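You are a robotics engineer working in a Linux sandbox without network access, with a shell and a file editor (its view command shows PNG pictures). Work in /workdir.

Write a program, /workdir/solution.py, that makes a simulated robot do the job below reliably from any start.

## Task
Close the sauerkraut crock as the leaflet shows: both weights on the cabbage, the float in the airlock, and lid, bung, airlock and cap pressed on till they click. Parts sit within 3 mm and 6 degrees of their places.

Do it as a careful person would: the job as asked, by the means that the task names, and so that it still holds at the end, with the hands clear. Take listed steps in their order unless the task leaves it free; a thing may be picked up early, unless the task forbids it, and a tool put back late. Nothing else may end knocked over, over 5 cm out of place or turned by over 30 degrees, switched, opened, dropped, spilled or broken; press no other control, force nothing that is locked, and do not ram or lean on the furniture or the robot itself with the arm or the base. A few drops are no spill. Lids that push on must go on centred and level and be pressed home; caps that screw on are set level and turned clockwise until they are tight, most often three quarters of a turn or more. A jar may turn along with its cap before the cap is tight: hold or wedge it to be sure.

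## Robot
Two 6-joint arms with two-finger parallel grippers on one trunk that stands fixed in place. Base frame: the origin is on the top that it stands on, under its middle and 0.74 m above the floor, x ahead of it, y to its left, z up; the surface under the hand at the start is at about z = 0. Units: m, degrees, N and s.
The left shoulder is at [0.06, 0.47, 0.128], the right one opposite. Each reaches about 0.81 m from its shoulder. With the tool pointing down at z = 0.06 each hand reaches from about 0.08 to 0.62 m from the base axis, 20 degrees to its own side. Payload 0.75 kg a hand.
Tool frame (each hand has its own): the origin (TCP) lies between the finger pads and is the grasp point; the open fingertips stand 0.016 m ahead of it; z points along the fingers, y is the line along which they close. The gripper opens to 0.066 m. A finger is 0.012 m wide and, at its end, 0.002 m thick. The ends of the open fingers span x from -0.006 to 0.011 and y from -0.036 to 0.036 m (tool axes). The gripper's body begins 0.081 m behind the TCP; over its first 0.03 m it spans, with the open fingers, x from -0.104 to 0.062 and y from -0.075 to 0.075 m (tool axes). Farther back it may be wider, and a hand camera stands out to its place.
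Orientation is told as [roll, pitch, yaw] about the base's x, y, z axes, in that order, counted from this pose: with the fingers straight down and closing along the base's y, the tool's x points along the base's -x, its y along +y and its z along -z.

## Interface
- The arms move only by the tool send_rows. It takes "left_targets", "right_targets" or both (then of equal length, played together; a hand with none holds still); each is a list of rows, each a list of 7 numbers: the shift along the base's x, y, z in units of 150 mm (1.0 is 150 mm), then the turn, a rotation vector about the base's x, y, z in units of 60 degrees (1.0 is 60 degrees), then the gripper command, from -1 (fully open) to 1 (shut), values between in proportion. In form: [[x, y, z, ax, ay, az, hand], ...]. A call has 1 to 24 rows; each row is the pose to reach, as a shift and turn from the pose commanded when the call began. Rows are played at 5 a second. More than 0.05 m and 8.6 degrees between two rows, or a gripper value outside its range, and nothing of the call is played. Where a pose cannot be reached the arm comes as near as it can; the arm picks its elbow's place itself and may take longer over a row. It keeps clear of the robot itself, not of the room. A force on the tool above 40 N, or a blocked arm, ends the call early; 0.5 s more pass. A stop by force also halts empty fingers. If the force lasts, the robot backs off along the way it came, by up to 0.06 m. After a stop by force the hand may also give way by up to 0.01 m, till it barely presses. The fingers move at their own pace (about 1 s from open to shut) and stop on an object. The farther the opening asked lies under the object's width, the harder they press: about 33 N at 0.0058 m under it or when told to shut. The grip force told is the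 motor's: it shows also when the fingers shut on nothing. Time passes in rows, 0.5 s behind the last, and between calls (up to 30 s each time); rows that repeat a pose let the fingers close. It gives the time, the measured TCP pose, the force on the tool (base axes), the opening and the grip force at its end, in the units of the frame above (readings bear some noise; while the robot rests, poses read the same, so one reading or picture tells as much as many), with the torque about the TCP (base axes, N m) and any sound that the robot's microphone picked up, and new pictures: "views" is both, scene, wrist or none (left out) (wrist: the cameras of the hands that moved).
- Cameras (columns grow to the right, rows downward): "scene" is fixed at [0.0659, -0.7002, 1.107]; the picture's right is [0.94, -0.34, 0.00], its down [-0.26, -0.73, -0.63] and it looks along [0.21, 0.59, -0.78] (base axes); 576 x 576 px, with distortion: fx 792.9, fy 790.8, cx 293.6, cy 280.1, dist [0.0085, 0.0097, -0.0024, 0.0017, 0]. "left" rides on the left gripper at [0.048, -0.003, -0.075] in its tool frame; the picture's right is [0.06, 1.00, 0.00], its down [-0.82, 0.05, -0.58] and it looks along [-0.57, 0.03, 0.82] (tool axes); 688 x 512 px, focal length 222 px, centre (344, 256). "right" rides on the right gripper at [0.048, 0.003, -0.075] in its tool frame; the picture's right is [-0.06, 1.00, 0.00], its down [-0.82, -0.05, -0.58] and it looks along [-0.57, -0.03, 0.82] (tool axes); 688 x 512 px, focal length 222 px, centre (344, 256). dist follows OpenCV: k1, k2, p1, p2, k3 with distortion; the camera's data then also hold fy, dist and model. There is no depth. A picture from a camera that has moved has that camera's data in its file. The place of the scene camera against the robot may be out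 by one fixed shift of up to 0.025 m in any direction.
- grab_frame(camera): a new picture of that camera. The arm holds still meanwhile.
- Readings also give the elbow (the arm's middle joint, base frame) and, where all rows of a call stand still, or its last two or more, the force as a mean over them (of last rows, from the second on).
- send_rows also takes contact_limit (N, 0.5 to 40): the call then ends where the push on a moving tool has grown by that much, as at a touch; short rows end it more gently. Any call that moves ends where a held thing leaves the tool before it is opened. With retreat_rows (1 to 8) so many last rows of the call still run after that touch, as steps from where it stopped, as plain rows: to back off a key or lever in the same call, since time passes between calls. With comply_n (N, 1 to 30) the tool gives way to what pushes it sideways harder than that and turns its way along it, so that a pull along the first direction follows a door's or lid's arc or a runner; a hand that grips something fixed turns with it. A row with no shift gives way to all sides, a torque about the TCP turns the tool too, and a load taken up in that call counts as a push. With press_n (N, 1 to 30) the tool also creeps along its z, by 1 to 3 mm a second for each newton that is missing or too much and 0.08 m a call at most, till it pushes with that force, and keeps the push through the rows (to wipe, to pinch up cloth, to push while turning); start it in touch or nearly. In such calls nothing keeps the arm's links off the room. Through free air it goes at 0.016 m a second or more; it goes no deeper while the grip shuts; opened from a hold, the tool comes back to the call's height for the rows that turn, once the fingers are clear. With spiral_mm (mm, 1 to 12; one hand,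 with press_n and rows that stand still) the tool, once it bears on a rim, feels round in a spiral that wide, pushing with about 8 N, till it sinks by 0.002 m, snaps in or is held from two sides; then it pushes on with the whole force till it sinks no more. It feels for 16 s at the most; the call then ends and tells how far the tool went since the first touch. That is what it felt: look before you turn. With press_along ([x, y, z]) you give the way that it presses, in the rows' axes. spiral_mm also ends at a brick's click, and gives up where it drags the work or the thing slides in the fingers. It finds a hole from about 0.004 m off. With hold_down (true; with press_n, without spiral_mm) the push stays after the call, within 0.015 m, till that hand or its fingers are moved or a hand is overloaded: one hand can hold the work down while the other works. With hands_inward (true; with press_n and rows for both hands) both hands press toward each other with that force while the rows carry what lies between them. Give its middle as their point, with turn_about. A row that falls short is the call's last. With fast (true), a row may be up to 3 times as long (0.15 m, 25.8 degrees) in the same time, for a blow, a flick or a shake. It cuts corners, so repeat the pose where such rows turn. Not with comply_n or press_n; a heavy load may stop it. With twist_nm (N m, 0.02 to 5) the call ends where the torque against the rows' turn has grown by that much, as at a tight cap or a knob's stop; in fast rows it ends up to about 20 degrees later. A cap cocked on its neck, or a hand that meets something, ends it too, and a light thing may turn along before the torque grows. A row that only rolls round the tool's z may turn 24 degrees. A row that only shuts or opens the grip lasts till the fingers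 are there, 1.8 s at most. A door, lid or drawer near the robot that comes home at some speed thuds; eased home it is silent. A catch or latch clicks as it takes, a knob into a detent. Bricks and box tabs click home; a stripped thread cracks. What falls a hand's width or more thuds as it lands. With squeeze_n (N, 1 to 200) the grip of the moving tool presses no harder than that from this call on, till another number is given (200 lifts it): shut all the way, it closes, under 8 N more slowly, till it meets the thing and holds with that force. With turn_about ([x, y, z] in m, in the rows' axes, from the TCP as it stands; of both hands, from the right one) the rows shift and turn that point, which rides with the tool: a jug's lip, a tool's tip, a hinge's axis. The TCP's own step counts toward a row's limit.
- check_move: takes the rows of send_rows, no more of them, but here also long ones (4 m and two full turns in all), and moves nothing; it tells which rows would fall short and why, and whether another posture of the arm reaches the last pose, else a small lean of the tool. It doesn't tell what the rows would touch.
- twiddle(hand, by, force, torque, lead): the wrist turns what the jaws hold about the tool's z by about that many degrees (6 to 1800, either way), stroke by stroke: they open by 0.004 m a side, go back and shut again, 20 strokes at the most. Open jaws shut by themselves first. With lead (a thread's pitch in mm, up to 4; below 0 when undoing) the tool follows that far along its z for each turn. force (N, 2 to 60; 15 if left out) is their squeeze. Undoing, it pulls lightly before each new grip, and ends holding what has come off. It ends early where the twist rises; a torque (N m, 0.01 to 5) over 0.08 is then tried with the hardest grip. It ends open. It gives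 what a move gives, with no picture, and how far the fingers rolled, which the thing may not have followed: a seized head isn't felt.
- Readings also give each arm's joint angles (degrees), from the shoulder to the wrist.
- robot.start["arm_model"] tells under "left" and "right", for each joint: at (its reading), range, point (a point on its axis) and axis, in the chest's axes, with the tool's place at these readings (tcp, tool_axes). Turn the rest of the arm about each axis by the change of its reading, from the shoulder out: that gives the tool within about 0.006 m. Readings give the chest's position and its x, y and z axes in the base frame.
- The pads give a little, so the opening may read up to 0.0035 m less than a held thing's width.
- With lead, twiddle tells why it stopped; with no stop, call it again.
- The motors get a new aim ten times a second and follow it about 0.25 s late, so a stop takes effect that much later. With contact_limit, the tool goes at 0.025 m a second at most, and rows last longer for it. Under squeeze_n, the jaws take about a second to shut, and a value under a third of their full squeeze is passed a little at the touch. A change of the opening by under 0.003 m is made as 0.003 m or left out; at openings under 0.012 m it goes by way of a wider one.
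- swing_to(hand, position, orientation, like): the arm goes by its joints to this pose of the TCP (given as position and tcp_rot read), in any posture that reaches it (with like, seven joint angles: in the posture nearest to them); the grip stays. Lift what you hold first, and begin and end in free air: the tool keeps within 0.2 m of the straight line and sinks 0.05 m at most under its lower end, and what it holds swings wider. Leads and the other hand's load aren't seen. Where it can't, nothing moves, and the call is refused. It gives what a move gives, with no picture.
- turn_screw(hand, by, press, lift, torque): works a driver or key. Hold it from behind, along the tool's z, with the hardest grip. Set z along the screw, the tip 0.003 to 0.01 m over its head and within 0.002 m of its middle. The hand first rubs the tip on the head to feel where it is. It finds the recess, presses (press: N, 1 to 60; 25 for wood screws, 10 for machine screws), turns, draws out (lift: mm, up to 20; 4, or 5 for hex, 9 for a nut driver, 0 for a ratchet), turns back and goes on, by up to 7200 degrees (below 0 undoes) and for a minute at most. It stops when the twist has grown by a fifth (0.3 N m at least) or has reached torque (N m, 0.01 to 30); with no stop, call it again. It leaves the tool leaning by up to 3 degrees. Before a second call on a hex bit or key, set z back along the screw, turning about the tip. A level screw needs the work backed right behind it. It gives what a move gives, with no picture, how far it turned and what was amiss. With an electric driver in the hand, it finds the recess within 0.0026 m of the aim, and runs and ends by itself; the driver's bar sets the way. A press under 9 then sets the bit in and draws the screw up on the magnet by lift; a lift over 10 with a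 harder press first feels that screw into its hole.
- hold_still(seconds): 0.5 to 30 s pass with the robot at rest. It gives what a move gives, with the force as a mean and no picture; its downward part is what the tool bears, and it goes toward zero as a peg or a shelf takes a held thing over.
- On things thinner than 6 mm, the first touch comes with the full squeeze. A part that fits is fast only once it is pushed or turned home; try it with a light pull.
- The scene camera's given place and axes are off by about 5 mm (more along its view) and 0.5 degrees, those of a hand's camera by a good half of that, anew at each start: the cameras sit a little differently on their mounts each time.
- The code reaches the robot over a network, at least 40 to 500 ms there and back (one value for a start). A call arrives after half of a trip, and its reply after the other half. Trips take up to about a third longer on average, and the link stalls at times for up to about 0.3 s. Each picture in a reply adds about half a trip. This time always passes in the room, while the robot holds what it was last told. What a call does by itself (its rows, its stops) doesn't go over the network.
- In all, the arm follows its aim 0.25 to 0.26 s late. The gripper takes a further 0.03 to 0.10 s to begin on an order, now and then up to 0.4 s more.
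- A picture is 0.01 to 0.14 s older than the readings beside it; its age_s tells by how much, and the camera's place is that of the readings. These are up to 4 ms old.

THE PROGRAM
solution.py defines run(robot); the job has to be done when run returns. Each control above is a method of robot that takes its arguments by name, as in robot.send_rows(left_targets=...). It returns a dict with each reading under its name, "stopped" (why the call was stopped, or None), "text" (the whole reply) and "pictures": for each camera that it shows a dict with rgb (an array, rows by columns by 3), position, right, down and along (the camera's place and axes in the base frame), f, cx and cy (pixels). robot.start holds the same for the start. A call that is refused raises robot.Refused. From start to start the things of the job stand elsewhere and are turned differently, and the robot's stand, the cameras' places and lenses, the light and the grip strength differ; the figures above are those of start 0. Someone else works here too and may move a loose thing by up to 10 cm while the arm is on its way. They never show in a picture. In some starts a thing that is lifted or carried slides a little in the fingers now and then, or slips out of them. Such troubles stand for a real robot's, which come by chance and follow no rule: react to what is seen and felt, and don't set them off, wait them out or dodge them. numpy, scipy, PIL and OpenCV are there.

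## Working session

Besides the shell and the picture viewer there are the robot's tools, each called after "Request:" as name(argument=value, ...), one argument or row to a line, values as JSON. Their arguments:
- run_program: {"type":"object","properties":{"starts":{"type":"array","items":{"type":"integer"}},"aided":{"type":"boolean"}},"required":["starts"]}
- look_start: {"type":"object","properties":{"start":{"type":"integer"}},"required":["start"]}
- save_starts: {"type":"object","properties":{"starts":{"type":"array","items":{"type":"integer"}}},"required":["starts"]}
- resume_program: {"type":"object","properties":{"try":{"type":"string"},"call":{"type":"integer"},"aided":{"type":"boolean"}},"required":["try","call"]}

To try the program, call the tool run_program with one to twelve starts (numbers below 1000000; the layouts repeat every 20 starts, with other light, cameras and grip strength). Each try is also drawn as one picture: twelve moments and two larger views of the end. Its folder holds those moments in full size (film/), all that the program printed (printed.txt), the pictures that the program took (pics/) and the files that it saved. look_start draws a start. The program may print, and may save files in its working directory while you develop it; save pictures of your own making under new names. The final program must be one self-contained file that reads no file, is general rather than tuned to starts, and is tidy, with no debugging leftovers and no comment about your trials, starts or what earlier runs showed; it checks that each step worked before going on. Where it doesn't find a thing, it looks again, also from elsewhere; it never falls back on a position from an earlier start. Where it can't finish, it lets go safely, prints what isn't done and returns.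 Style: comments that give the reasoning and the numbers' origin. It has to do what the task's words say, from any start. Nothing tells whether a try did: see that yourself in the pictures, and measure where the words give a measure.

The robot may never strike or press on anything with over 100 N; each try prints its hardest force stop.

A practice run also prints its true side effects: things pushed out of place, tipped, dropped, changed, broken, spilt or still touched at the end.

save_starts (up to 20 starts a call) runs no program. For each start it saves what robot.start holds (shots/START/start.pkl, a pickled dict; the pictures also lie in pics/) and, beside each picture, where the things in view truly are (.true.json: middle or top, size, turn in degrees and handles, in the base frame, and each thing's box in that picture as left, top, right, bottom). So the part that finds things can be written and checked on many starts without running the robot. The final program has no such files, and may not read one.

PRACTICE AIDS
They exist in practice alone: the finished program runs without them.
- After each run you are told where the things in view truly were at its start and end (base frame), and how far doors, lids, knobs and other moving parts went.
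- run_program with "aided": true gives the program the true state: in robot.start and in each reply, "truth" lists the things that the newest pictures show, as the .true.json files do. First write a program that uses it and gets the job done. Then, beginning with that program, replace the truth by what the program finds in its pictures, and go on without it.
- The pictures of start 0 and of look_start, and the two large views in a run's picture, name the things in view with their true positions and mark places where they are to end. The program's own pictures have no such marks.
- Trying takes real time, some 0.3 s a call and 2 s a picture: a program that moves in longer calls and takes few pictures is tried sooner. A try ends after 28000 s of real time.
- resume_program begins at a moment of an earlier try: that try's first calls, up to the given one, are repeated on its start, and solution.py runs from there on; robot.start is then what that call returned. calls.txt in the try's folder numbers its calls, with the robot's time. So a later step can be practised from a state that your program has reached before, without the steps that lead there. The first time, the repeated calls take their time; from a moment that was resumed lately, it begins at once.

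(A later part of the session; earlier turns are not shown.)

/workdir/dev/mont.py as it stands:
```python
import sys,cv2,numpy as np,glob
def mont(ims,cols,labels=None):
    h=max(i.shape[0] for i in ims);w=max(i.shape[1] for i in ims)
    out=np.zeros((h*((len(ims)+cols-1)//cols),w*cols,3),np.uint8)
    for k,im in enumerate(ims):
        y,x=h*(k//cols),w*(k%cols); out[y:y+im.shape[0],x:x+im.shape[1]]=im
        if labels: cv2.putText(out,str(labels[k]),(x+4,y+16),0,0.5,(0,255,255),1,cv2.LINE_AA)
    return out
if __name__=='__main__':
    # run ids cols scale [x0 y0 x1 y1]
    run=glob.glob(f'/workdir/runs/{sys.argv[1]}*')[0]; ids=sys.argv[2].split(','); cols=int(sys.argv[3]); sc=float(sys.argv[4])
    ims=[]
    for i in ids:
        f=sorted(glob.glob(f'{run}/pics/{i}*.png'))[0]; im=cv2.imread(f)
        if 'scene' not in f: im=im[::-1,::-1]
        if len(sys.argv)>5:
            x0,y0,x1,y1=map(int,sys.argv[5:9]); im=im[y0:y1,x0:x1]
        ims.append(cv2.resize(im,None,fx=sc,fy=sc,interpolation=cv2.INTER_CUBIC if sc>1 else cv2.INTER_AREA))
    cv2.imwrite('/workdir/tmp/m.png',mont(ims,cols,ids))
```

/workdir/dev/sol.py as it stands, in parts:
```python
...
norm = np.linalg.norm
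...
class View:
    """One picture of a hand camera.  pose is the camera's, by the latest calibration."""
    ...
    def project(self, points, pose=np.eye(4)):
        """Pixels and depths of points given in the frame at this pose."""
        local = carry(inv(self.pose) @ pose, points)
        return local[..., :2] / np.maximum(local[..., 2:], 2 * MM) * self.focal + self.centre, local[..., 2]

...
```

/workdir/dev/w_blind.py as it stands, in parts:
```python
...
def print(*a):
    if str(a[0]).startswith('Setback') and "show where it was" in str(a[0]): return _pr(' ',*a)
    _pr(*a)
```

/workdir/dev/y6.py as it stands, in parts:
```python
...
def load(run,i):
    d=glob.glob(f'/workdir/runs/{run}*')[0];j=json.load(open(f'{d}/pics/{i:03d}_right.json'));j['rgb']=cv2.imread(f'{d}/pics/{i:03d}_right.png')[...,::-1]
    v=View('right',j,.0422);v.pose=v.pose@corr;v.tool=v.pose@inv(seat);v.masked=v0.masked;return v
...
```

View /workdir/tmp/m.png

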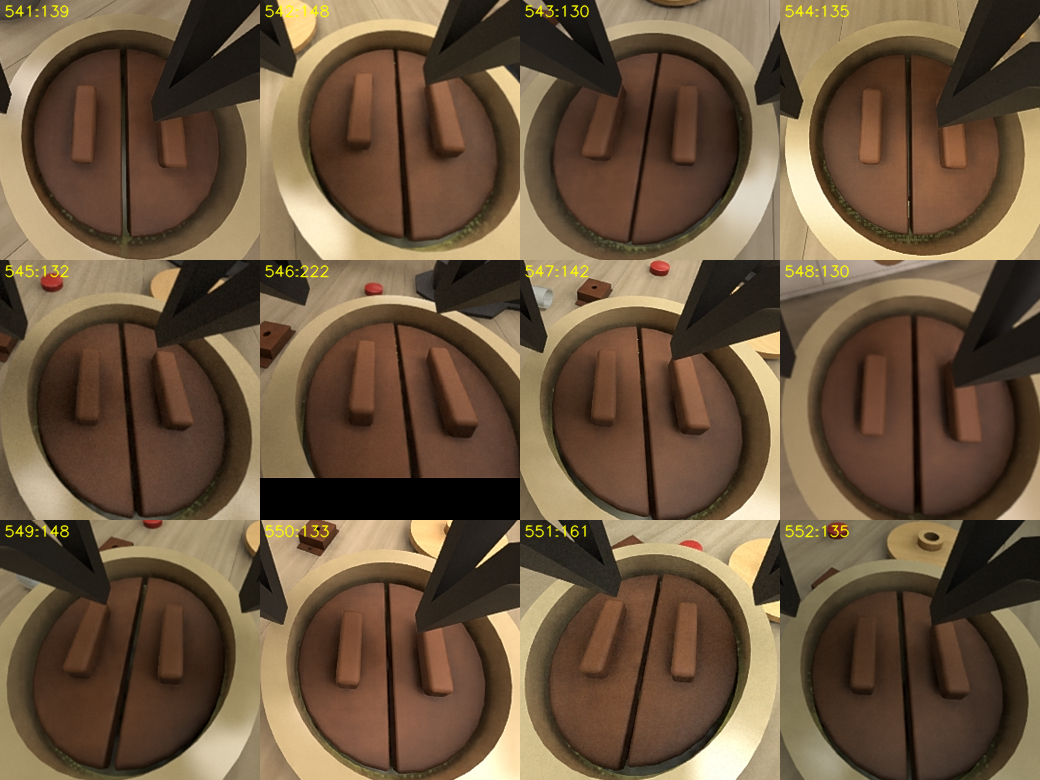

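View /workdir/tmp/m2.png

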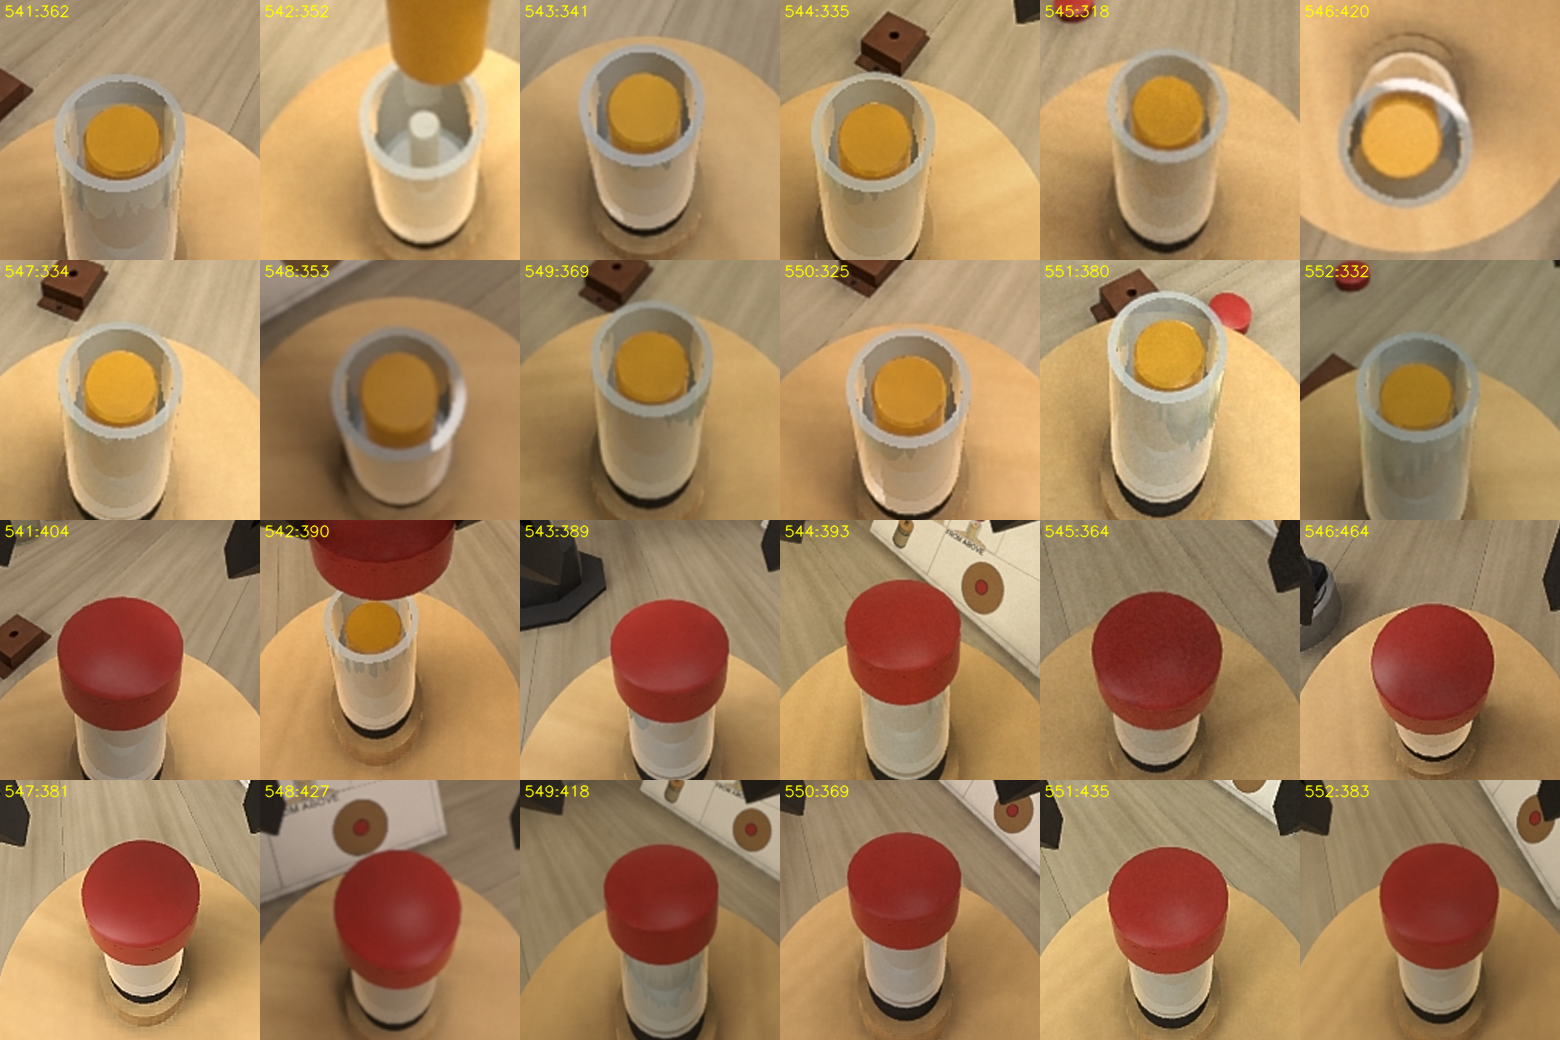

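```bash
ls -la /workdir/tmp/m.png /workdir/tmp/m2.png
```

```text
-rw-r--r-- 1 agent agent 1204028 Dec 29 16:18 /workdir/tmp/m.png
-rw-r--r-- 1 agent agent 2038676 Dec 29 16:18 /workdir/tmp/m2.png
```

```bash
cd /workdir/runs; for s in 546 551; do echo == $s; cat 068_start$s/printed.txt | head -20; grep -n -i "left the tool\|thud" 068_start$s/calls.txt | cut -c1-220 | head -20; done; head -5 068_start546/calls.txt | cut -c1-200
```

```text
== 546
Setback: the left arm was stopped: stopped in row 7 (left hand): the held thing left the tool; the commanded pose is now the measured one
Setback: the left arm was stopped: stopped in row 8 (left hand): the held thing left the tool; the commanded pose is now the measured one
Setback: the left arm was stopped: stopped in row 10 (left hand): the held thing left the tool; the commanded pose is now the measured one
The crock is closed.
== 551
Setback: the left arm was stopped: stopped in row 5 (left hand): the held thing left the tool; the commanded pose is now the measured one
The crock is closed.
1 4.7 s send_rows
2 8.8 s send_rows
3 13.1 s send_rows
4 13.4 s grab_frame
5 19.0 s send_rows
```

Request:
run_program(
  starts=[553,554,555,556,557,558,559,560,567,568,571,577],
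)

```text
start 553: the program ran to its end; ended at 601 s after 331 calls; force stops 0; side effects: none; picture: runs/069_start553/film.png
truly, at the start (base frame, m): sauerkraut crock middle [0.22, -0.06, 0.068], turned -90.0 degrees; crock weight middle [0.081, 0.132, 0.016], turned -70.0 degrees; crock weight middle [0.258, 0.114, 0.016], turned -30.0 degrees; airlock float middle [0.065, 0.306, 0.018], turned -50.0 degrees; crock lid middle [0.298, -0.463, 0.018], turned -44.0 degrees; rubber bung middle [0.211, 0.254, 0.013], turned 100.0 degrees; airlock cup middle [0.095, -0.118, 0.019], turned 83.0 degrees; airlock cap middle [0.372, -0.035, 0.008], turned -136.0 degrees; leaflet middle [0.531, 0.193, 0.133], turned -88.0 degrees; mason jar middle [0.55, -0.39, 0.063], turned -99.0 degrees; mason jar middle [0.562, -0.5, 0.063], turned -88.0 degrees; canning jar middle [0.55, -0.62, 0.083], turned -77.0 degrees
truly, at the end (base frame, m): sauerkraut crock middle [0.22, -0.06, 0.068], turned -90.0 degrees; airlock float middle [0.221, -0.06, 0.207], turned 104.0 degrees; crock lid middle [0.22, -0.06, 0.145], turned 16.0 degrees; rubber bung middle [0.22, -0.06, 0.162], turned -79.0 degrees; airlock cup middle [0.22, -0.06, 0.192], turned -123.0 degrees; airlock cap middle [0.22, -0.06, 0.226], turned -97.0 degrees; mason jar middle [0.55, -0.39, 0.063], turned -99.0 degrees; mason jar middle [0.562, -0.5, 0.063], turned -88.0 degrees; canning jar middle [0.55, -0.62, 0.083], turned -77.0 degrees; leaflet middle [0.531, 0.193, 0.133], turned -88.0 degrees
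The crock is closed.

start 554: the program ran to its end; ended at 551 s after 320 calls; force stops 0; side effects: none; picture: runs/069_start554/film.png
truly, at the start (base frame, m): sauerkraut crock middle [0.182, -0.097, 0.068], turned -19.0 degrees; crock weight middle [0.366, -0.053, 0.016], turned 20.0 degrees; crock weight middle [0.396, 0.081, 0.016], turned -100.0 degrees; crock lid middle [0.293, -0.337, 0.018], turned 53.0 degrees; rubber bung middle [0.243, 0.126, 0.013], turned 48.0 degrees; airlock cup middle [0.517, -0.256, 0.019], turned -90.0 degrees; airlock cap middle [0.513, -0.126, 0.008], turned -64.0 degrees; mason jar middle [0.6, -0.39, 0.063], turned -99.0 degrees; leaflet middle [0.57, 0.139, 0.133], turned -89.0 degrees; mason jar middle [0.612, -0.5, 0.063], turned -88.0 degrees
truly, at the end (base frame, m): sauerkraut crock middle [0.182, -0.097, 0.068], turned -19.0 degrees; crock weight middle [0.152, -0.108, 0.114], turned 110.0 degrees; crock weight middle [0.212, -0.087, 0.114], turned -71.0 degrees; crock lid middle [0.182, -0.097, 0.145], turned 102.0 degrees; rubber bung middle [0.182, -0.097, 0.162], turned 48.0 degrees; airlock cup middle [0.182, -0.097, 0.192], turned -109.0 degrees; airlock cap middle [0.182, -0.097, 0.226], turned -23.0 degrees; mason jar middle [0.6, -0.39, 0.063], turned -99.0 degrees; mason jar middle [0.612, -0.5, 0.063], turned -88.0 degrees; canning jar middle [0.6, -0.62, 0.083], turned -77.0 degrees; leaflet middle [0.57, 0.139, 0.133], turned -89.0 degrees
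The crock is closed.

start 555: the program ran to its end; ended at 776 s after 381 calls; force stops 0; side effects: none; picture: runs/069_start555/film.png
truly, at the start (base frame, m): sauerkraut crock middle [0.32, 0.044, 0.068], turned -84.0 degrees; crock weight middle [0.321, 0.39, 0.016], turned -3.0 degrees; crock weight middle [0.372, 0.215, 0.016], turned -60.0 degrees; airlock float middle [0.496, 0.128, 0.018], turned -54.0 degrees; crock lid middle [0.192, -0.219, 0.018], turned 115.0 degrees; rubber bung middle [0.466, 0.339, 0.013], turned -65.0 degrees; airlock cup middle [0.182, 0.065, 0.019], turned -112.0 degrees; airlock cap middle [0.498, -0.186, 0.008], turned 134.0 degrees; leaflet middle [0.633, 0.208, 0.133], turned -88.0 degrees
truly, at the end (base frame, m): sauerkraut crock middle [0.32, 0.044, 0.068], turned -84.0 degrees; airlock float middle [0.319, 0.044, 0.207], turned -72.0 degrees; crock lid middle [0.32, 0.044, 0.145], turned 94.0 degrees; rubber bung middle [0.32, 0.044, 0.162], turned -126.0 degrees; airlock cup middle [0.32, 0.044, 0.192], turned 142.0 degrees; airlock cap middle [0.32, 0.044, 0.226], turned 167.0 degrees; canning jar middle [0.65, -0.52, 0.083], turned -77.0 degrees; mason jar middle [0.662, -0.4, 0.063], turned -88.0 degrees; mason jar middle [0.65, -0.29, 0.063], turned -99.0 degrees; leaflet middle [0.633, 0.208, 0.133], turned -88.0 degrees
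Setback: the bung doesn't show where it was
The crock is closed.

start 556: the program ran to its end; ended at 713 s after 376 calls; force stops 0; side effects: none; picture: runs/069_start556/film.png
truly, at the start (base frame, m): sauerkraut crock middle [0.308, -0.076, 0.068], turned 48.0 degrees; crock weight middle [0.326, 0.115, 0.016], turned 81.0 degrees; crock weight middle [0.284, 0.344, 0.016], turned 135.0 degrees; airlock float middle [0.219, 0.12, 0.018], turned 76.0 degrees; crock lid middle [0.182, -0.307, 0.018], turned -76.0 degrees; rubber bung middle [0.489, 0.121, 0.013], turned -71.0 degrees; airlock cup middle [0.586, -0.195, 0.019], turned -137.0 degrees; airlock cap middle [0.421, -0.282, 0.008], turned -17.0 degrees; leaflet middle [0.677, 0.177, 0.133], turned -89.0 degrees
truly, at the end (base frame, m): sauerkraut crock middle [0.308, -0.076, 0.068], turned 48.0 degrees; airlock float middle [0.309, -0.077, 0.207], turned -160.0 degrees; crock lid middle [0.308, -0.076, 0.145], turned -76.0 degrees; rubber bung middle [0.308, -0.076, 0.162], turned -102.0 degrees; airlock cup middle [0.308, -0.076, 0.192], turned -143.0 degrees; airlock cap middle [0.308, -0.076, 0.226], turned 24.0 degrees
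Setback: the float doesn't show where it was
The crock is closed.

start 557: the program ran to its end; ended at 676 s after 347 calls; force stops 0; side effects: none; picture: runs/069_start557/film.png
truly, at the start (base frame, m): sauerkraut crock middle [0.478, -0.013, 0.068], turned -19.0 degrees; crock weight middle [0.178, 0.296, 0.016], turned -121.0 degrees; crock weight middle [0.225, 0.461, 0.016], turned 108.0 degrees; airlock float middle [0.277, 0.185, 0.018], turned 140.0 degrees; crock lid middle [0.206, -0.224, 0.018], turned -100.0 degrees; rubber bung middle [0.325, 0.363, 0.013], turned 177.0 degrees; airlock cup middle [0.245, -0.034, 0.019], turned 130.0 degrees; airlock cap middle [0.456, -0.19, 0.008], turned -120.0 degrees; leaflet middle [0.528, 0.406, 0.133], turned -85.0 degrees; mason jar middle [0.6, -0.29, 0.063], turned -99.0 degrees
truly, at the end (base frame, m): sauerkraut crock middle [0.478, -0.013, 0.068], turned -19.0 degrees; crock lid middle [0.478, -0.013, 0.145], turned 101.0 degrees; rubber bung middle [0.478, -0.013, 0.162], turned 6.0 degrees; airlock cup middle [0.478, -0.013, 0.192], turned -139.0 degrees; airlock cap middle [0.478, -0.013, 0.226], turned 171.0 degrees; leaflet middle [0.528, 0.406, 0.133], turned -85.0 degrees; canning jar middle [0.6, -0.52, 0.083], turned -77.0 degrees; mason jar middle [0.612, -0.4, 0.063], turned -88.0 degrees; mason jar middle [0.6, -0.29, 0.063], turned -99.0 degrees
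Setback: the lid doesn't show where it was
The crock is closed.

start 558: the program ran to its end; ended at 696 s after 383 calls; force stops 0; side effects: none; picture: runs/069_start558/film.png
truly, at the start (base frame, m): sauerkraut crock middle [0.414, 0.117, 0.068], turned -14.0 degrees; crock weight middle [0.188, 0.153, 0.016], turned 126.0 degrees; crock weight middle [0.375, 0.315, 0.016], turned 37.0 degrees; airlock float middle [0.511, 0.379, 0.018], turned -77.0 degrees; crock lid middle [0.362, -0.13, 0.018], turned 159.0 degrees; rubber bung middle [0.398, 0.465, 0.013], turned -126.0 degrees; airlock cup middle [0.588, 0.031, 0.019], turned 69.0 degrees; airlock cap middle [0.555, -0.124, 0.008], turned 139.0 degrees
truly, at the end (base frame, m): sauerkraut crock middle [0.414, 0.117, 0.068], turned -14.0 degrees; crock lid middle [0.414, 0.117, 0.145], turned -180.0 degrees; rubber bung middle [0.414, 0.117, 0.162], turned -171.0 degrees; airlock cup middle [0.414, 0.117, 0.192], turned 127.0 degrees; airlock cap middle [0.414, 0.117, 0.226], turned -160.0 degrees; leaflet middle [0.68, 0.353, 0.133], turned -85.0 degrees; canning jar middle [0.7, -0.47, 0.083], turned -77.0 degrees
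The crock is closed.

start 559: the program ran to its end; ended at 838 s after 449 calls; force stops 0; side effects: none; picture: runs/069_start559/film.png
truly, at the start (base frame, m): sauerkraut crock middle [0.359, -0.086, 0.068], turned 178.0 degrees; crock weight middle [0.307, 0.186, 0.016], turned 15.0 degrees; crock weight middle [0.318, 0.377, 0.016], turned 97.0 degrees; airlock float middle [0.475, 0.044, 0.018], turned 157.0 degrees; crock lid middle [0.332, -0.365, 0.018], turned 175.0 degrees; rubber bung middle [0.512, 0.288, 0.013], turned 81.0 degrees; airlock cup middle [0.613, -0.219, 0.019], turned 136.0 degrees; airlock cap middle [0.546, -0.35, 0.008], turned -137.0 degrees; leaflet middle [0.684, 0.18, 0.133], turned -91.0 degrees; mason jar middle [0.7, -0.39, 0.063], turned -99.0 degrees
truly, at the end (base frame, m): sauerkraut crock middle [0.359, -0.085, 0.068], turned 178.0 degrees; airlock float middle [0.359, -0.086, 0.207], turned -161.0 degrees; crock lid middle [0.359, -0.085, 0.145], turned 153.0 degrees; rubber bung middle [0.359, -0.085, 0.162], turned 108.0 degrees; airlock cup middle [0.359, -0.085, 0.192], turned -142.0 degrees; airlock cap middle [0.359, -0.085, 0.226], turned -108.0 degrees
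Setback: the right arm was stopped: stopped in row 6 (right hand): the held thing left the tool; the commanded pose is now the measured one
Setback: the right arm was stopped: stopped in row 9 (right hand): the held thing left the tool; the commanded pose is now the measured one
Setback: the right arm was stopped: stopped in row 7 (right hand): the held thing left the tool; the commanded pose is now the measured one
The crock is closed.

start 560: the program ran to its end; ended at 668 s after 385 calls; force stops 0; side effects: none; picture: runs/069_start560/film.png
truly, at the start (base frame, m): sauerkraut crock middle [0.341, 0.085, 0.068], turned 61.0 degrees; crock weight middle [0.341, 0.34, 0.016], turned 21.0 degrees; crock weight middle [0.481, 0.448, 0.016], turned -11.0 degrees; airlock float middle [0.205, 0.469, 0.018], turned -35.0 degrees; crock lid middle [0.29, -0.219, 0.018], turned 116.0 degrees; rubber bung middle [0.361, 0.486, 0.013], turned -116.0 degrees; airlock cup middle [0.5, 0.171, 0.019], turned 73.0 degrees; airlock cap middle [0.568, -0.052, 0.008], turned -35.0 degrees; leaflet middle [0.69, 0.277, 0.133], turned -84.0 degrees
truly, at the end (base frame, m): sauerkraut crock middle [0.341, 0.084, 0.068], turned 61.0 degrees; airlock float middle [0.34, 0.083, 0.207], turned -42.0 degrees; crock lid middle [0.341, 0.084, 0.145], turned -30.0 degrees; rubber bung middle [0.341, 0.084, 0.162], turned -177.0 degrees; airlock cup middle [0.341, 0.084, 0.192], turned 123.0 degrees; airlock cap middle [0.341, 0.084, 0.226], turned 14.0 degrees; canning jar middle [0.7, -0.47, 0.083], turned -77.0 degrees
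Setback: the float doesn't show where it was
The crock is closed.

start 567: the program ran to its end; ended at 565 s after 330 calls; force stops 0; side effects: none; picture: runs/069_start567/film.png
truly, at the start (base frame, m): sauerkraut crock middle [0.25, -0.009, 0.068], turned 88.0 degrees; crock weight middle [0.091, 0.176, 0.016], turned 110.0 degrees; crock weight middle [0.247, 0.158, 0.016], turned -89.0 degrees; airlock float middle [0.313, 0.348, 0.018], turned 78.0 degrees; crock lid middle [0.127, -0.258, 0.018], turned 152.0 degrees; rubber bung middle [0.404, 0.103, 0.013], turned -37.0 degrees; airlock cup middle [0.49, -0.147, 0.019], turned 9.0 degrees; airlock cap middle [0.3, -0.357, 0.008], turned 121.0 degrees; leaflet middle [0.565, 0.197, 0.133], turned -86.0 degrees
truly, at the end (base frame, m): sauerkraut crock middle [0.25, -0.009, 0.068], turned 88.0 degrees; airlock float middle [0.25, -0.01, 0.207], turned 39.0 degrees; crock lid middle [0.25, -0.009, 0.145], turned 153.0 degrees; rubber bung middle [0.25, -0.009, 0.162], turned -57.0 degrees; airlock cup middle [0.25, -0.009, 0.192], turned -113.0 degrees; airlock cap middle [0.25, -0.009, 0.226], turned 171.0 degrees; mason jar middle [0.6, -0.39, 0.063], turned -99.0 degrees; mason jar middle [0.612, -0.5, 0.063], turned -88.0 degrees; canning jar middle [0.6, -0.62, 0.083], turned -77.0 degrees; leaflet middle [0.565, 0.197, 0.133], turned -86.0 degrees
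The crock is closed.

start 568: the program ran to its end; ended at 1017 s after 469 calls; force stops 0; side effects: none; picture: runs/069_start568/film.png
truly, at the start (base frame, m): sauerkraut crock middle [0.384, 0.288, 0.068], turned 9.0 degrees; crock weight middle [0.404, 0.476, 0.016], turned -137.0 degrees; crock weight middle [0.422, 0.037, 0.016], turned 179.0 degrees; airlock float middle [0.186, 0.329, 0.018], turned 172.0 degrees; crock lid middle [0.271, -0.227, 0.018], turned 114.0 degrees; rubber bung middle [0.31, 0.11, 0.013], turned 156.0 degrees; airlock cup middle [0.649, -0.094, 0.019], turned -128.0 degrees; leaflet middle [0.661, 0.323, 0.133], turned -92.0 degrees
truly, at the end (base frame, m): sauerkraut crock middle [0.383, 0.288, 0.068], turned 9.0 degrees; crock lid middle [0.383, 0.288, 0.145], turned 55.0 degrees; rubber bung middle [0.383, 0.288, 0.162], turned 177.0 degrees; airlock cup middle [0.383, 0.288, 0.192], turned 147.0 degrees; airlock cap middle [0.383, 0.288, 0.226], turned 73.0 degrees; leaflet middle [0.661, 0.323, 0.133], turned -92.0 degrees; canning jar middle [0.7, -0.52, 0.083], turned -77.0 degrees
Setback: the left arm was stopped: stopped in row 7 (left hand): the held thing left the tool; the commanded pose is now the measured one
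Setback: the float doesn't show where it was
Setback: the float doesn't show where it was
Setback: the float doesn't show where it was
The crock is closed.

start 571: the program ran to its end; ended at 753 s after 365 calls; force stops 0; side effects: none; picture: runs/069_start571/film.png
truly, at the start (base frame, m): sauerkraut crock middle [0.31, -0.018, 0.068], turned -110.0 degrees; crock weight middle [0.267, 0.32, 0.016], turned -46.0 degrees; crock weight middle [0.397, 0.183, 0.016], turned 85.0 degrees; airlock float middle [0.546, 0.096, 0.018], turned 75.0 degrees; crock lid middle [0.286, -0.238, 0.018], turned -178.0 degrees; rubber bung middle [0.402, 0.483, 0.013], turned 152.0 degrees; airlock cup middle [0.681, -0.159, 0.019], turned 68.0 degrees; airlock cap middle [0.424, -0.185, 0.008], turned 15.0 degrees; leaflet middle [0.684, 0.322, 0.133], turned -89.0 degrees
truly, at the end (base frame, m): sauerkraut crock middle [0.31, -0.018, 0.068], turned -110.0 degrees; airlock float middle [0.31, -0.018, 0.207], turned 45.0 degrees; crock lid middle [0.31, -0.018, 0.145], turned -167.0 degrees; rubber bung middle [0.31, -0.018, 0.162], turned 82.0 degrees; airlock cup middle [0.31, -0.018, 0.192], turned 159.0 degrees; airlock cap middle [0.31, -0.018, 0.226], turned 35.0 degrees; leaflet middle [0.684, 0.322, 0.133], turned -89.0 degrees; canning jar middle [0.7, -0.52, 0.083], turned -77.0 degrees
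The crock is closed.

start 577: the program ran to its end; ended at 702 s after 372 calls; force stops 0; side effects: none; picture: runs/069_start577/film.png
truly, at the start (base frame, m): sauerkraut crock middle [0.478, -0.013, 0.068], turned -19.0 degrees; crock weight middle [0.178, 0.296, 0.016], turned -121.0 degrees; crock weight middle [0.225, 0.461, 0.016], turned 108.0 degrees; airlock float middle [0.277, 0.185, 0.018], turned 140.0 degrees; crock lid middle [0.206, -0.224, 0.018], turned -100.0 degrees; rubber bung middle [0.325, 0.363, 0.013], turned 177.0 degrees; airlock cup middle [0.245, -0.034, 0.019], turned 130.0 degrees; airlock cap middle [0.456, -0.19, 0.008], turned -120.0 degrees; mason jar middle [0.6, -0.29, 0.063], turned -99.0 degrees; leaflet middle [0.528, 0.406, 0.133], turned -85.0 degrees; mason jar middle [0.612, -0.4, 0.063], turned -88.0 degrees
truly, at the end (base frame, m): sauerkraut crock middle [0.478, -0.013, 0.068], turned -19.0 degrees; crock weight middle [0.455, -0.032, 0.114], turned 130.0 degrees; airlock float middle [0.479, -0.013, 0.207], turned 120.0 degrees; crock lid middle [0.478, -0.013, 0.145], turned 91.0 degrees; rubber bung middle [0.478, -0.013, 0.162], turned 26.0 degrees; airlock cup middle [0.478, -0.013, 0.192], turned -139.0 degrees; airlock cap middle [0.478, -0.013, 0.226], turned 170.0 degrees; leaflet middle [0.528, 0.406, 0.133], turned -85.0 degrees; canning jar middle [0.6, -0.52, 0.083], turned -77.0 degrees; mason jar middle [0.612, -0.4, 0.063], turned -88.0 degrees; mason jar middle [0.6, -0.29, 0.063], turned -99.0 degrees
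Setback: the weight doesn't show where it was
Setback: the weight doesn't go all the way in
The crock is closed.
```

```bash
cd /workdir/dev && cat > y15.py <<'EOF'
# evidence montage: for each start, the last look at the open crock (most clay near the crock), and the last look at the uncapped airlock
import sys,glob,json,cv2,numpy as np
from mont import mont
from sol import *
C=eval(sys.argv[2])
ims=[[],[],[]];labs=[[],[],[]]
def crop(v,im,c,z,R):
    p,d=v.project(np.array([[*c,z]]));r=v.focal*R/d[0]
    M=np.array([[-130/r,0,130+130/r*p[0,0]],[0,-130/r,130+130/r*p[0,1]]])
    return cv2.warpAffine(im,M,(260,260),flags=cv2.INTER_CUBIC)
def frac(im,kind,rad):
    b,g,r=np.moveaxis(np.log(cv2.GaussianBlur(im.astype(np.float32),(0,0),1.5)+4),-1,0)
    yy,xx=np.mgrid[:260,:260];m=np.hypot(xx-130,yy-130)<rad
    k={'clay':(r-g>.25)&(r-g<.62)&(g-b<.6),'amber':(g-b>.9)&(r-g<.6),'red':r-g>.7}[kind]
    return k[m].mean()
for s,c in C.items():
    rows=[]
    for f in sorted(glob.glob(f'/workdir/runs/{sys.argv[1]}_start{s}/pics/*.png')):
        if 'scene' in f: continue
        j=json.load(open(f[:-4]+'.json'));im=cv2.imread(f);j['rgb']=im[...,::-1];side=f[:-4].split('_')[-1]
        v=View(side,j,.066);t=v.read_tool[:3,3]
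        if norm(t[:2]-c)<.06: rows.append((int(f.split('/')[-1][:3]),v,im))
    w=[(n,crop(v,im,c,.118,.085)) for n,v,im in rows]
    w=[x for x in w if frac(x[1],'clay',70)>.6]
    a=[(n,crop(v,im,c,.22,.04)) for n,v,im in rows]
    a=[x for x in a if frac(x[1],'amber',70)>.12 and frac(x[1],'red',190)<.02]
    n,v,im=rows[-1]
    for k,x in enumerate([w[-1] if w else None,a[-1] if a else None,(n,crop(v,im,c,.22,.05))]):
        x=x or (0,np.zeros((260,260,3),np.uint8))
        ims[k].append(x[1]);labs[k].append(f'{s}:{x[0]}')
cv2.imwrite('/workdir/tmp/m.png',mont(ims[0],4,labs[0]));cv2.imwrite('/workdir/tmp/m2.png',mont(ims[1]+ims[2],6,labs[1]+labs[2]))
EOF
python y15.py 069 "{553:(0.22,-0.06),554:(0.182,-0.097),555:(0.32,0.044),556:(0.308,-0.076),557:(0.478,-0.013),558:(0.414,0.117),559:(0.359,-0.085),560:(0.341,0.084),567:(0.25,-0.009),568:(0.383,0.288),571:(0.31,-0.018),577:(0.478,-0.013)}"
```

```text
(no output)
```

View /workdir/tmp/m.png

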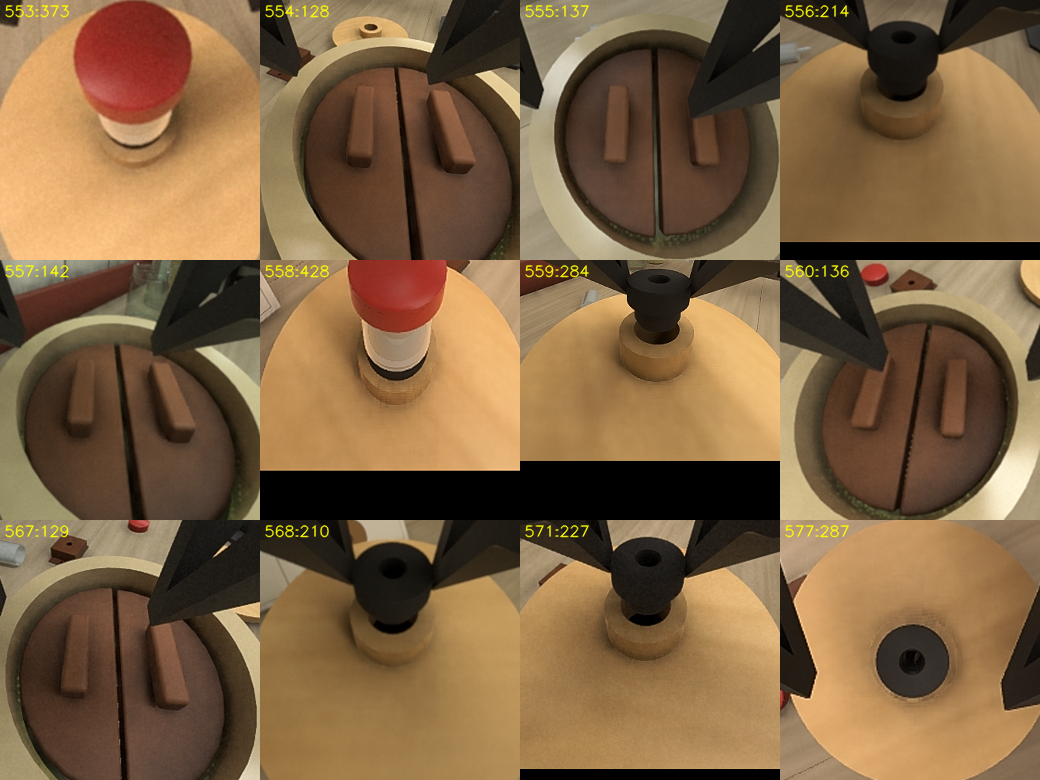

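View /workdir/tmp/m2.png

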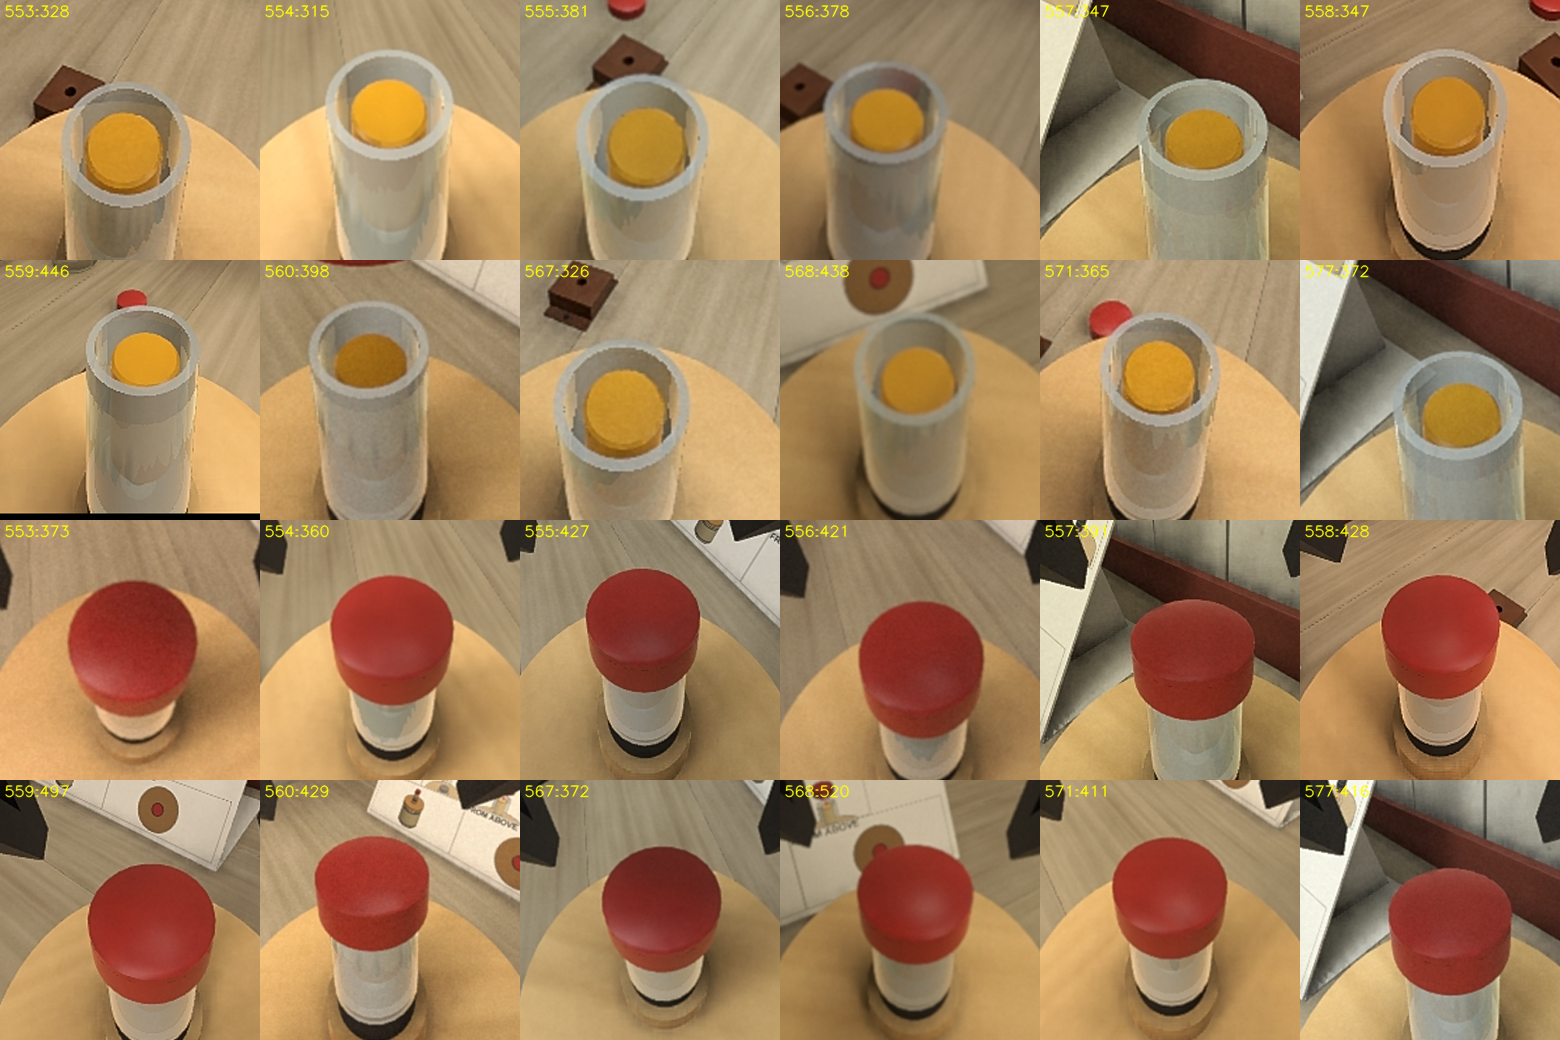

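View /workdir/runs/069_start568/film.png

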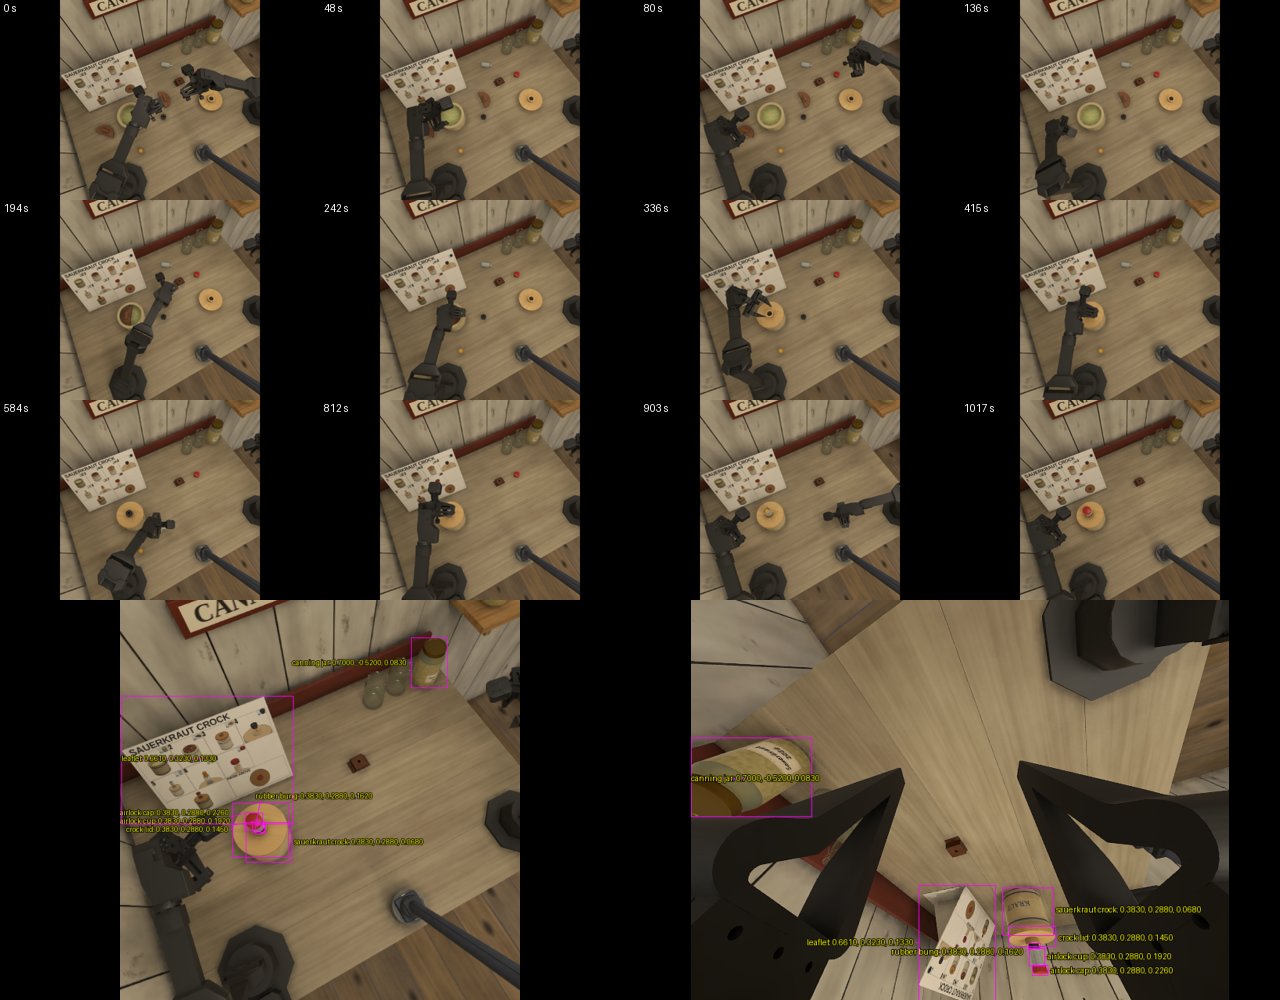

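```bash
cd /workdir/dev && python y13.py 069 "{553:(0.22,-0.06),556:(0.308,-0.076),558:(0.414,0.117),559:(0.359,-0.085),568:(0.383,0.288),571:(0.31,-0.018),577:(0.478,-0.013)}"; cat > y16.py <<'EOF'
import sys,glob,json,cv2,numpy as np
from mont import mont
from sol import *
ims=[];labs=[]
for f in sorted(glob.glob(f'/workdir/runs/{sys.argv[1]}/pics/*.png')):
    n=int(f.split('/')[-1][:3])
    if 'scene' in f or not int(sys.argv[2])<=n<=int(sys.argv[3]): continue
    j=json.load(open(f[:-4]+'.json'));im=cv2.imread(f);j['rgb']=im[...,::-1];side=f[:-4].split('_')[-1]
    v=View(side,j,.066);t=v.read_tool[:3,3]
    print(n,side,np.round(t,3))
    ims.append(cv2.resize(im,(344,256),interpolation=cv2.INTER_AREA));labs.append(f'{n} {side}')
cv2.imwrite('/workdir/tmp/m3.png',mont(ims,5,labs))
EOF
python y16.py 069_start568 295 440; awk 'NR>=265 && NR<=400' ../runs/069_start568/calls.txt | awk '{printf "%s:%s:%s  ", $1,$2,substr($4,1,4)}'
```

```text
297 left [0.26  0.174 0.081]
299 left [0.256 0.17  0.059]
308 left [0.258 0.17  0.029]
310 left [0.26  0.168 0.08 ]
314 left [0.37  0.286 0.265]
320 left [0.37  0.285 0.232]
343 left [0.37  0.286 0.251]
348 left [0.184 0.322 0.091]
353 left [0.259 0.239 0.28 ]
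355 left [0.253 0.239 0.28 ]
359 right [ 0.131 -0.056  0.276]
361 right [ 0.127 -0.057  0.273]
365 left [0.129 0.223 0.067]
370 left [0.159 0.184 0.282]
373 left [0.156 0.181 0.279]
376 right [ 0.105 -0.053  0.278]
378 right [ 0.101 -0.053  0.273]
382 left [0.128 0.225 0.064]
388 left [0.161 0.184 0.281]
390 left [0.156 0.184 0.28 ]
393 left [0.128 0.244 0.104]
395 left [0.13  0.245 0.08 ]
405 left [0.13  0.247 0.045]
407 left [0.132 0.247 0.097]
411 left [0.376 0.291 0.315]
418 left [0.38  0.289 0.284]
438 left [0.379 0.286 0.302]
265:584.0:send  266:584.4:grab  267:587.4:send  268:587.9:grab  269:594.1:send  270:599.9:send  271:601.0:send  272:601.4:grab  273:603.9:send  274:605.5:send  275:607.0:send  276:608.6:send  277:610.2:send  278:610.6:grab  279:612.9:send  280:614.4:send  281:615.9:send  282:617.5:send  283:619.1:send  284:620.6:send  285:622.2:send  286:623.7:send  287:625.3:send  288:626.8:send  289:628.4:send  290:629.9:send  291:631.4:send  292:633.4:send  293:635.0:send  294:636.5:send  295:638.0:send  296:640.2:send  297:643.0:send  298:645.8:send  299:647.7:send  300:648.3:grab  301:651.8:send  302:657.5:send  303:661.6:send  304:662.0:grab  305:664.0:send  306:666.3:send  307:668.4:send  308:672.3:send  309:672.8:grab  310:678.5:send  311:678.9:grab  312:682.5:send  313:687.5:send  314:687.9:grab  315:693.7:send  316:694.1:grab  317:697.6:send  318:702.5:send  319:707.3:send  320:707.7:grab  321:709.6:send  322:712.0:send  323:714.1:send  324:719.5:send  325:719.9:grab  326:725.7:send  327:726.1:grab  328:730.4:send  329:735.5:send  330:736.0:grab  331:741.7:send  332:742.2:grab  333:745.8:send  334:751.0:send  335:755.7:send  336:756.1:grab  337:758.0:send  338:760.4:send  339:762.5:send  340:767.9:send  341:768.4:grab  342:774.1:send  343:774.5:grab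  344:777.8:send  345:783.1:send  346:783.5:grab  347:785.6:send  348:786.1:grab  349:788.0:send  350:789.6:send  351:791.1:send  352:792.7:send  353:794.2:send  354:795.8:send  355:797.3:send  356:798.8:send  357:802.5:send  358:803.0:grab  359:806.0:send  360:806.4:grab  361:812.4:send  362:813.9:send  363:814.4:grab  364:816.8:send  365:818.4:send  366:820.0:send  367:821.5:send  368:823.1:send  369:824.6:send  370:825.0:grab  371:827.5:send  372:829.1:send  373:830.6:send  374:832.2:send  375:833.8:send  376:835.3:send  377:836.9:send  378:838.4:send  379:840.0:send  380:841.5:send  381:843.1:send  382:844.7:send  383:846.2:send  384:847.9:send  385:849.4:send  386:851.4:send  387:853.7:send  388:856.6:send  389:857.1:grab  390:862.2:send  391:865.8:send  392:871.6:send  393:873.2:send  394:873.6:grab  395:875.6:send  396:876.1:grab  397:877.9:send  398:879.5:send  399:881.0:send  400:882.5:send  
```

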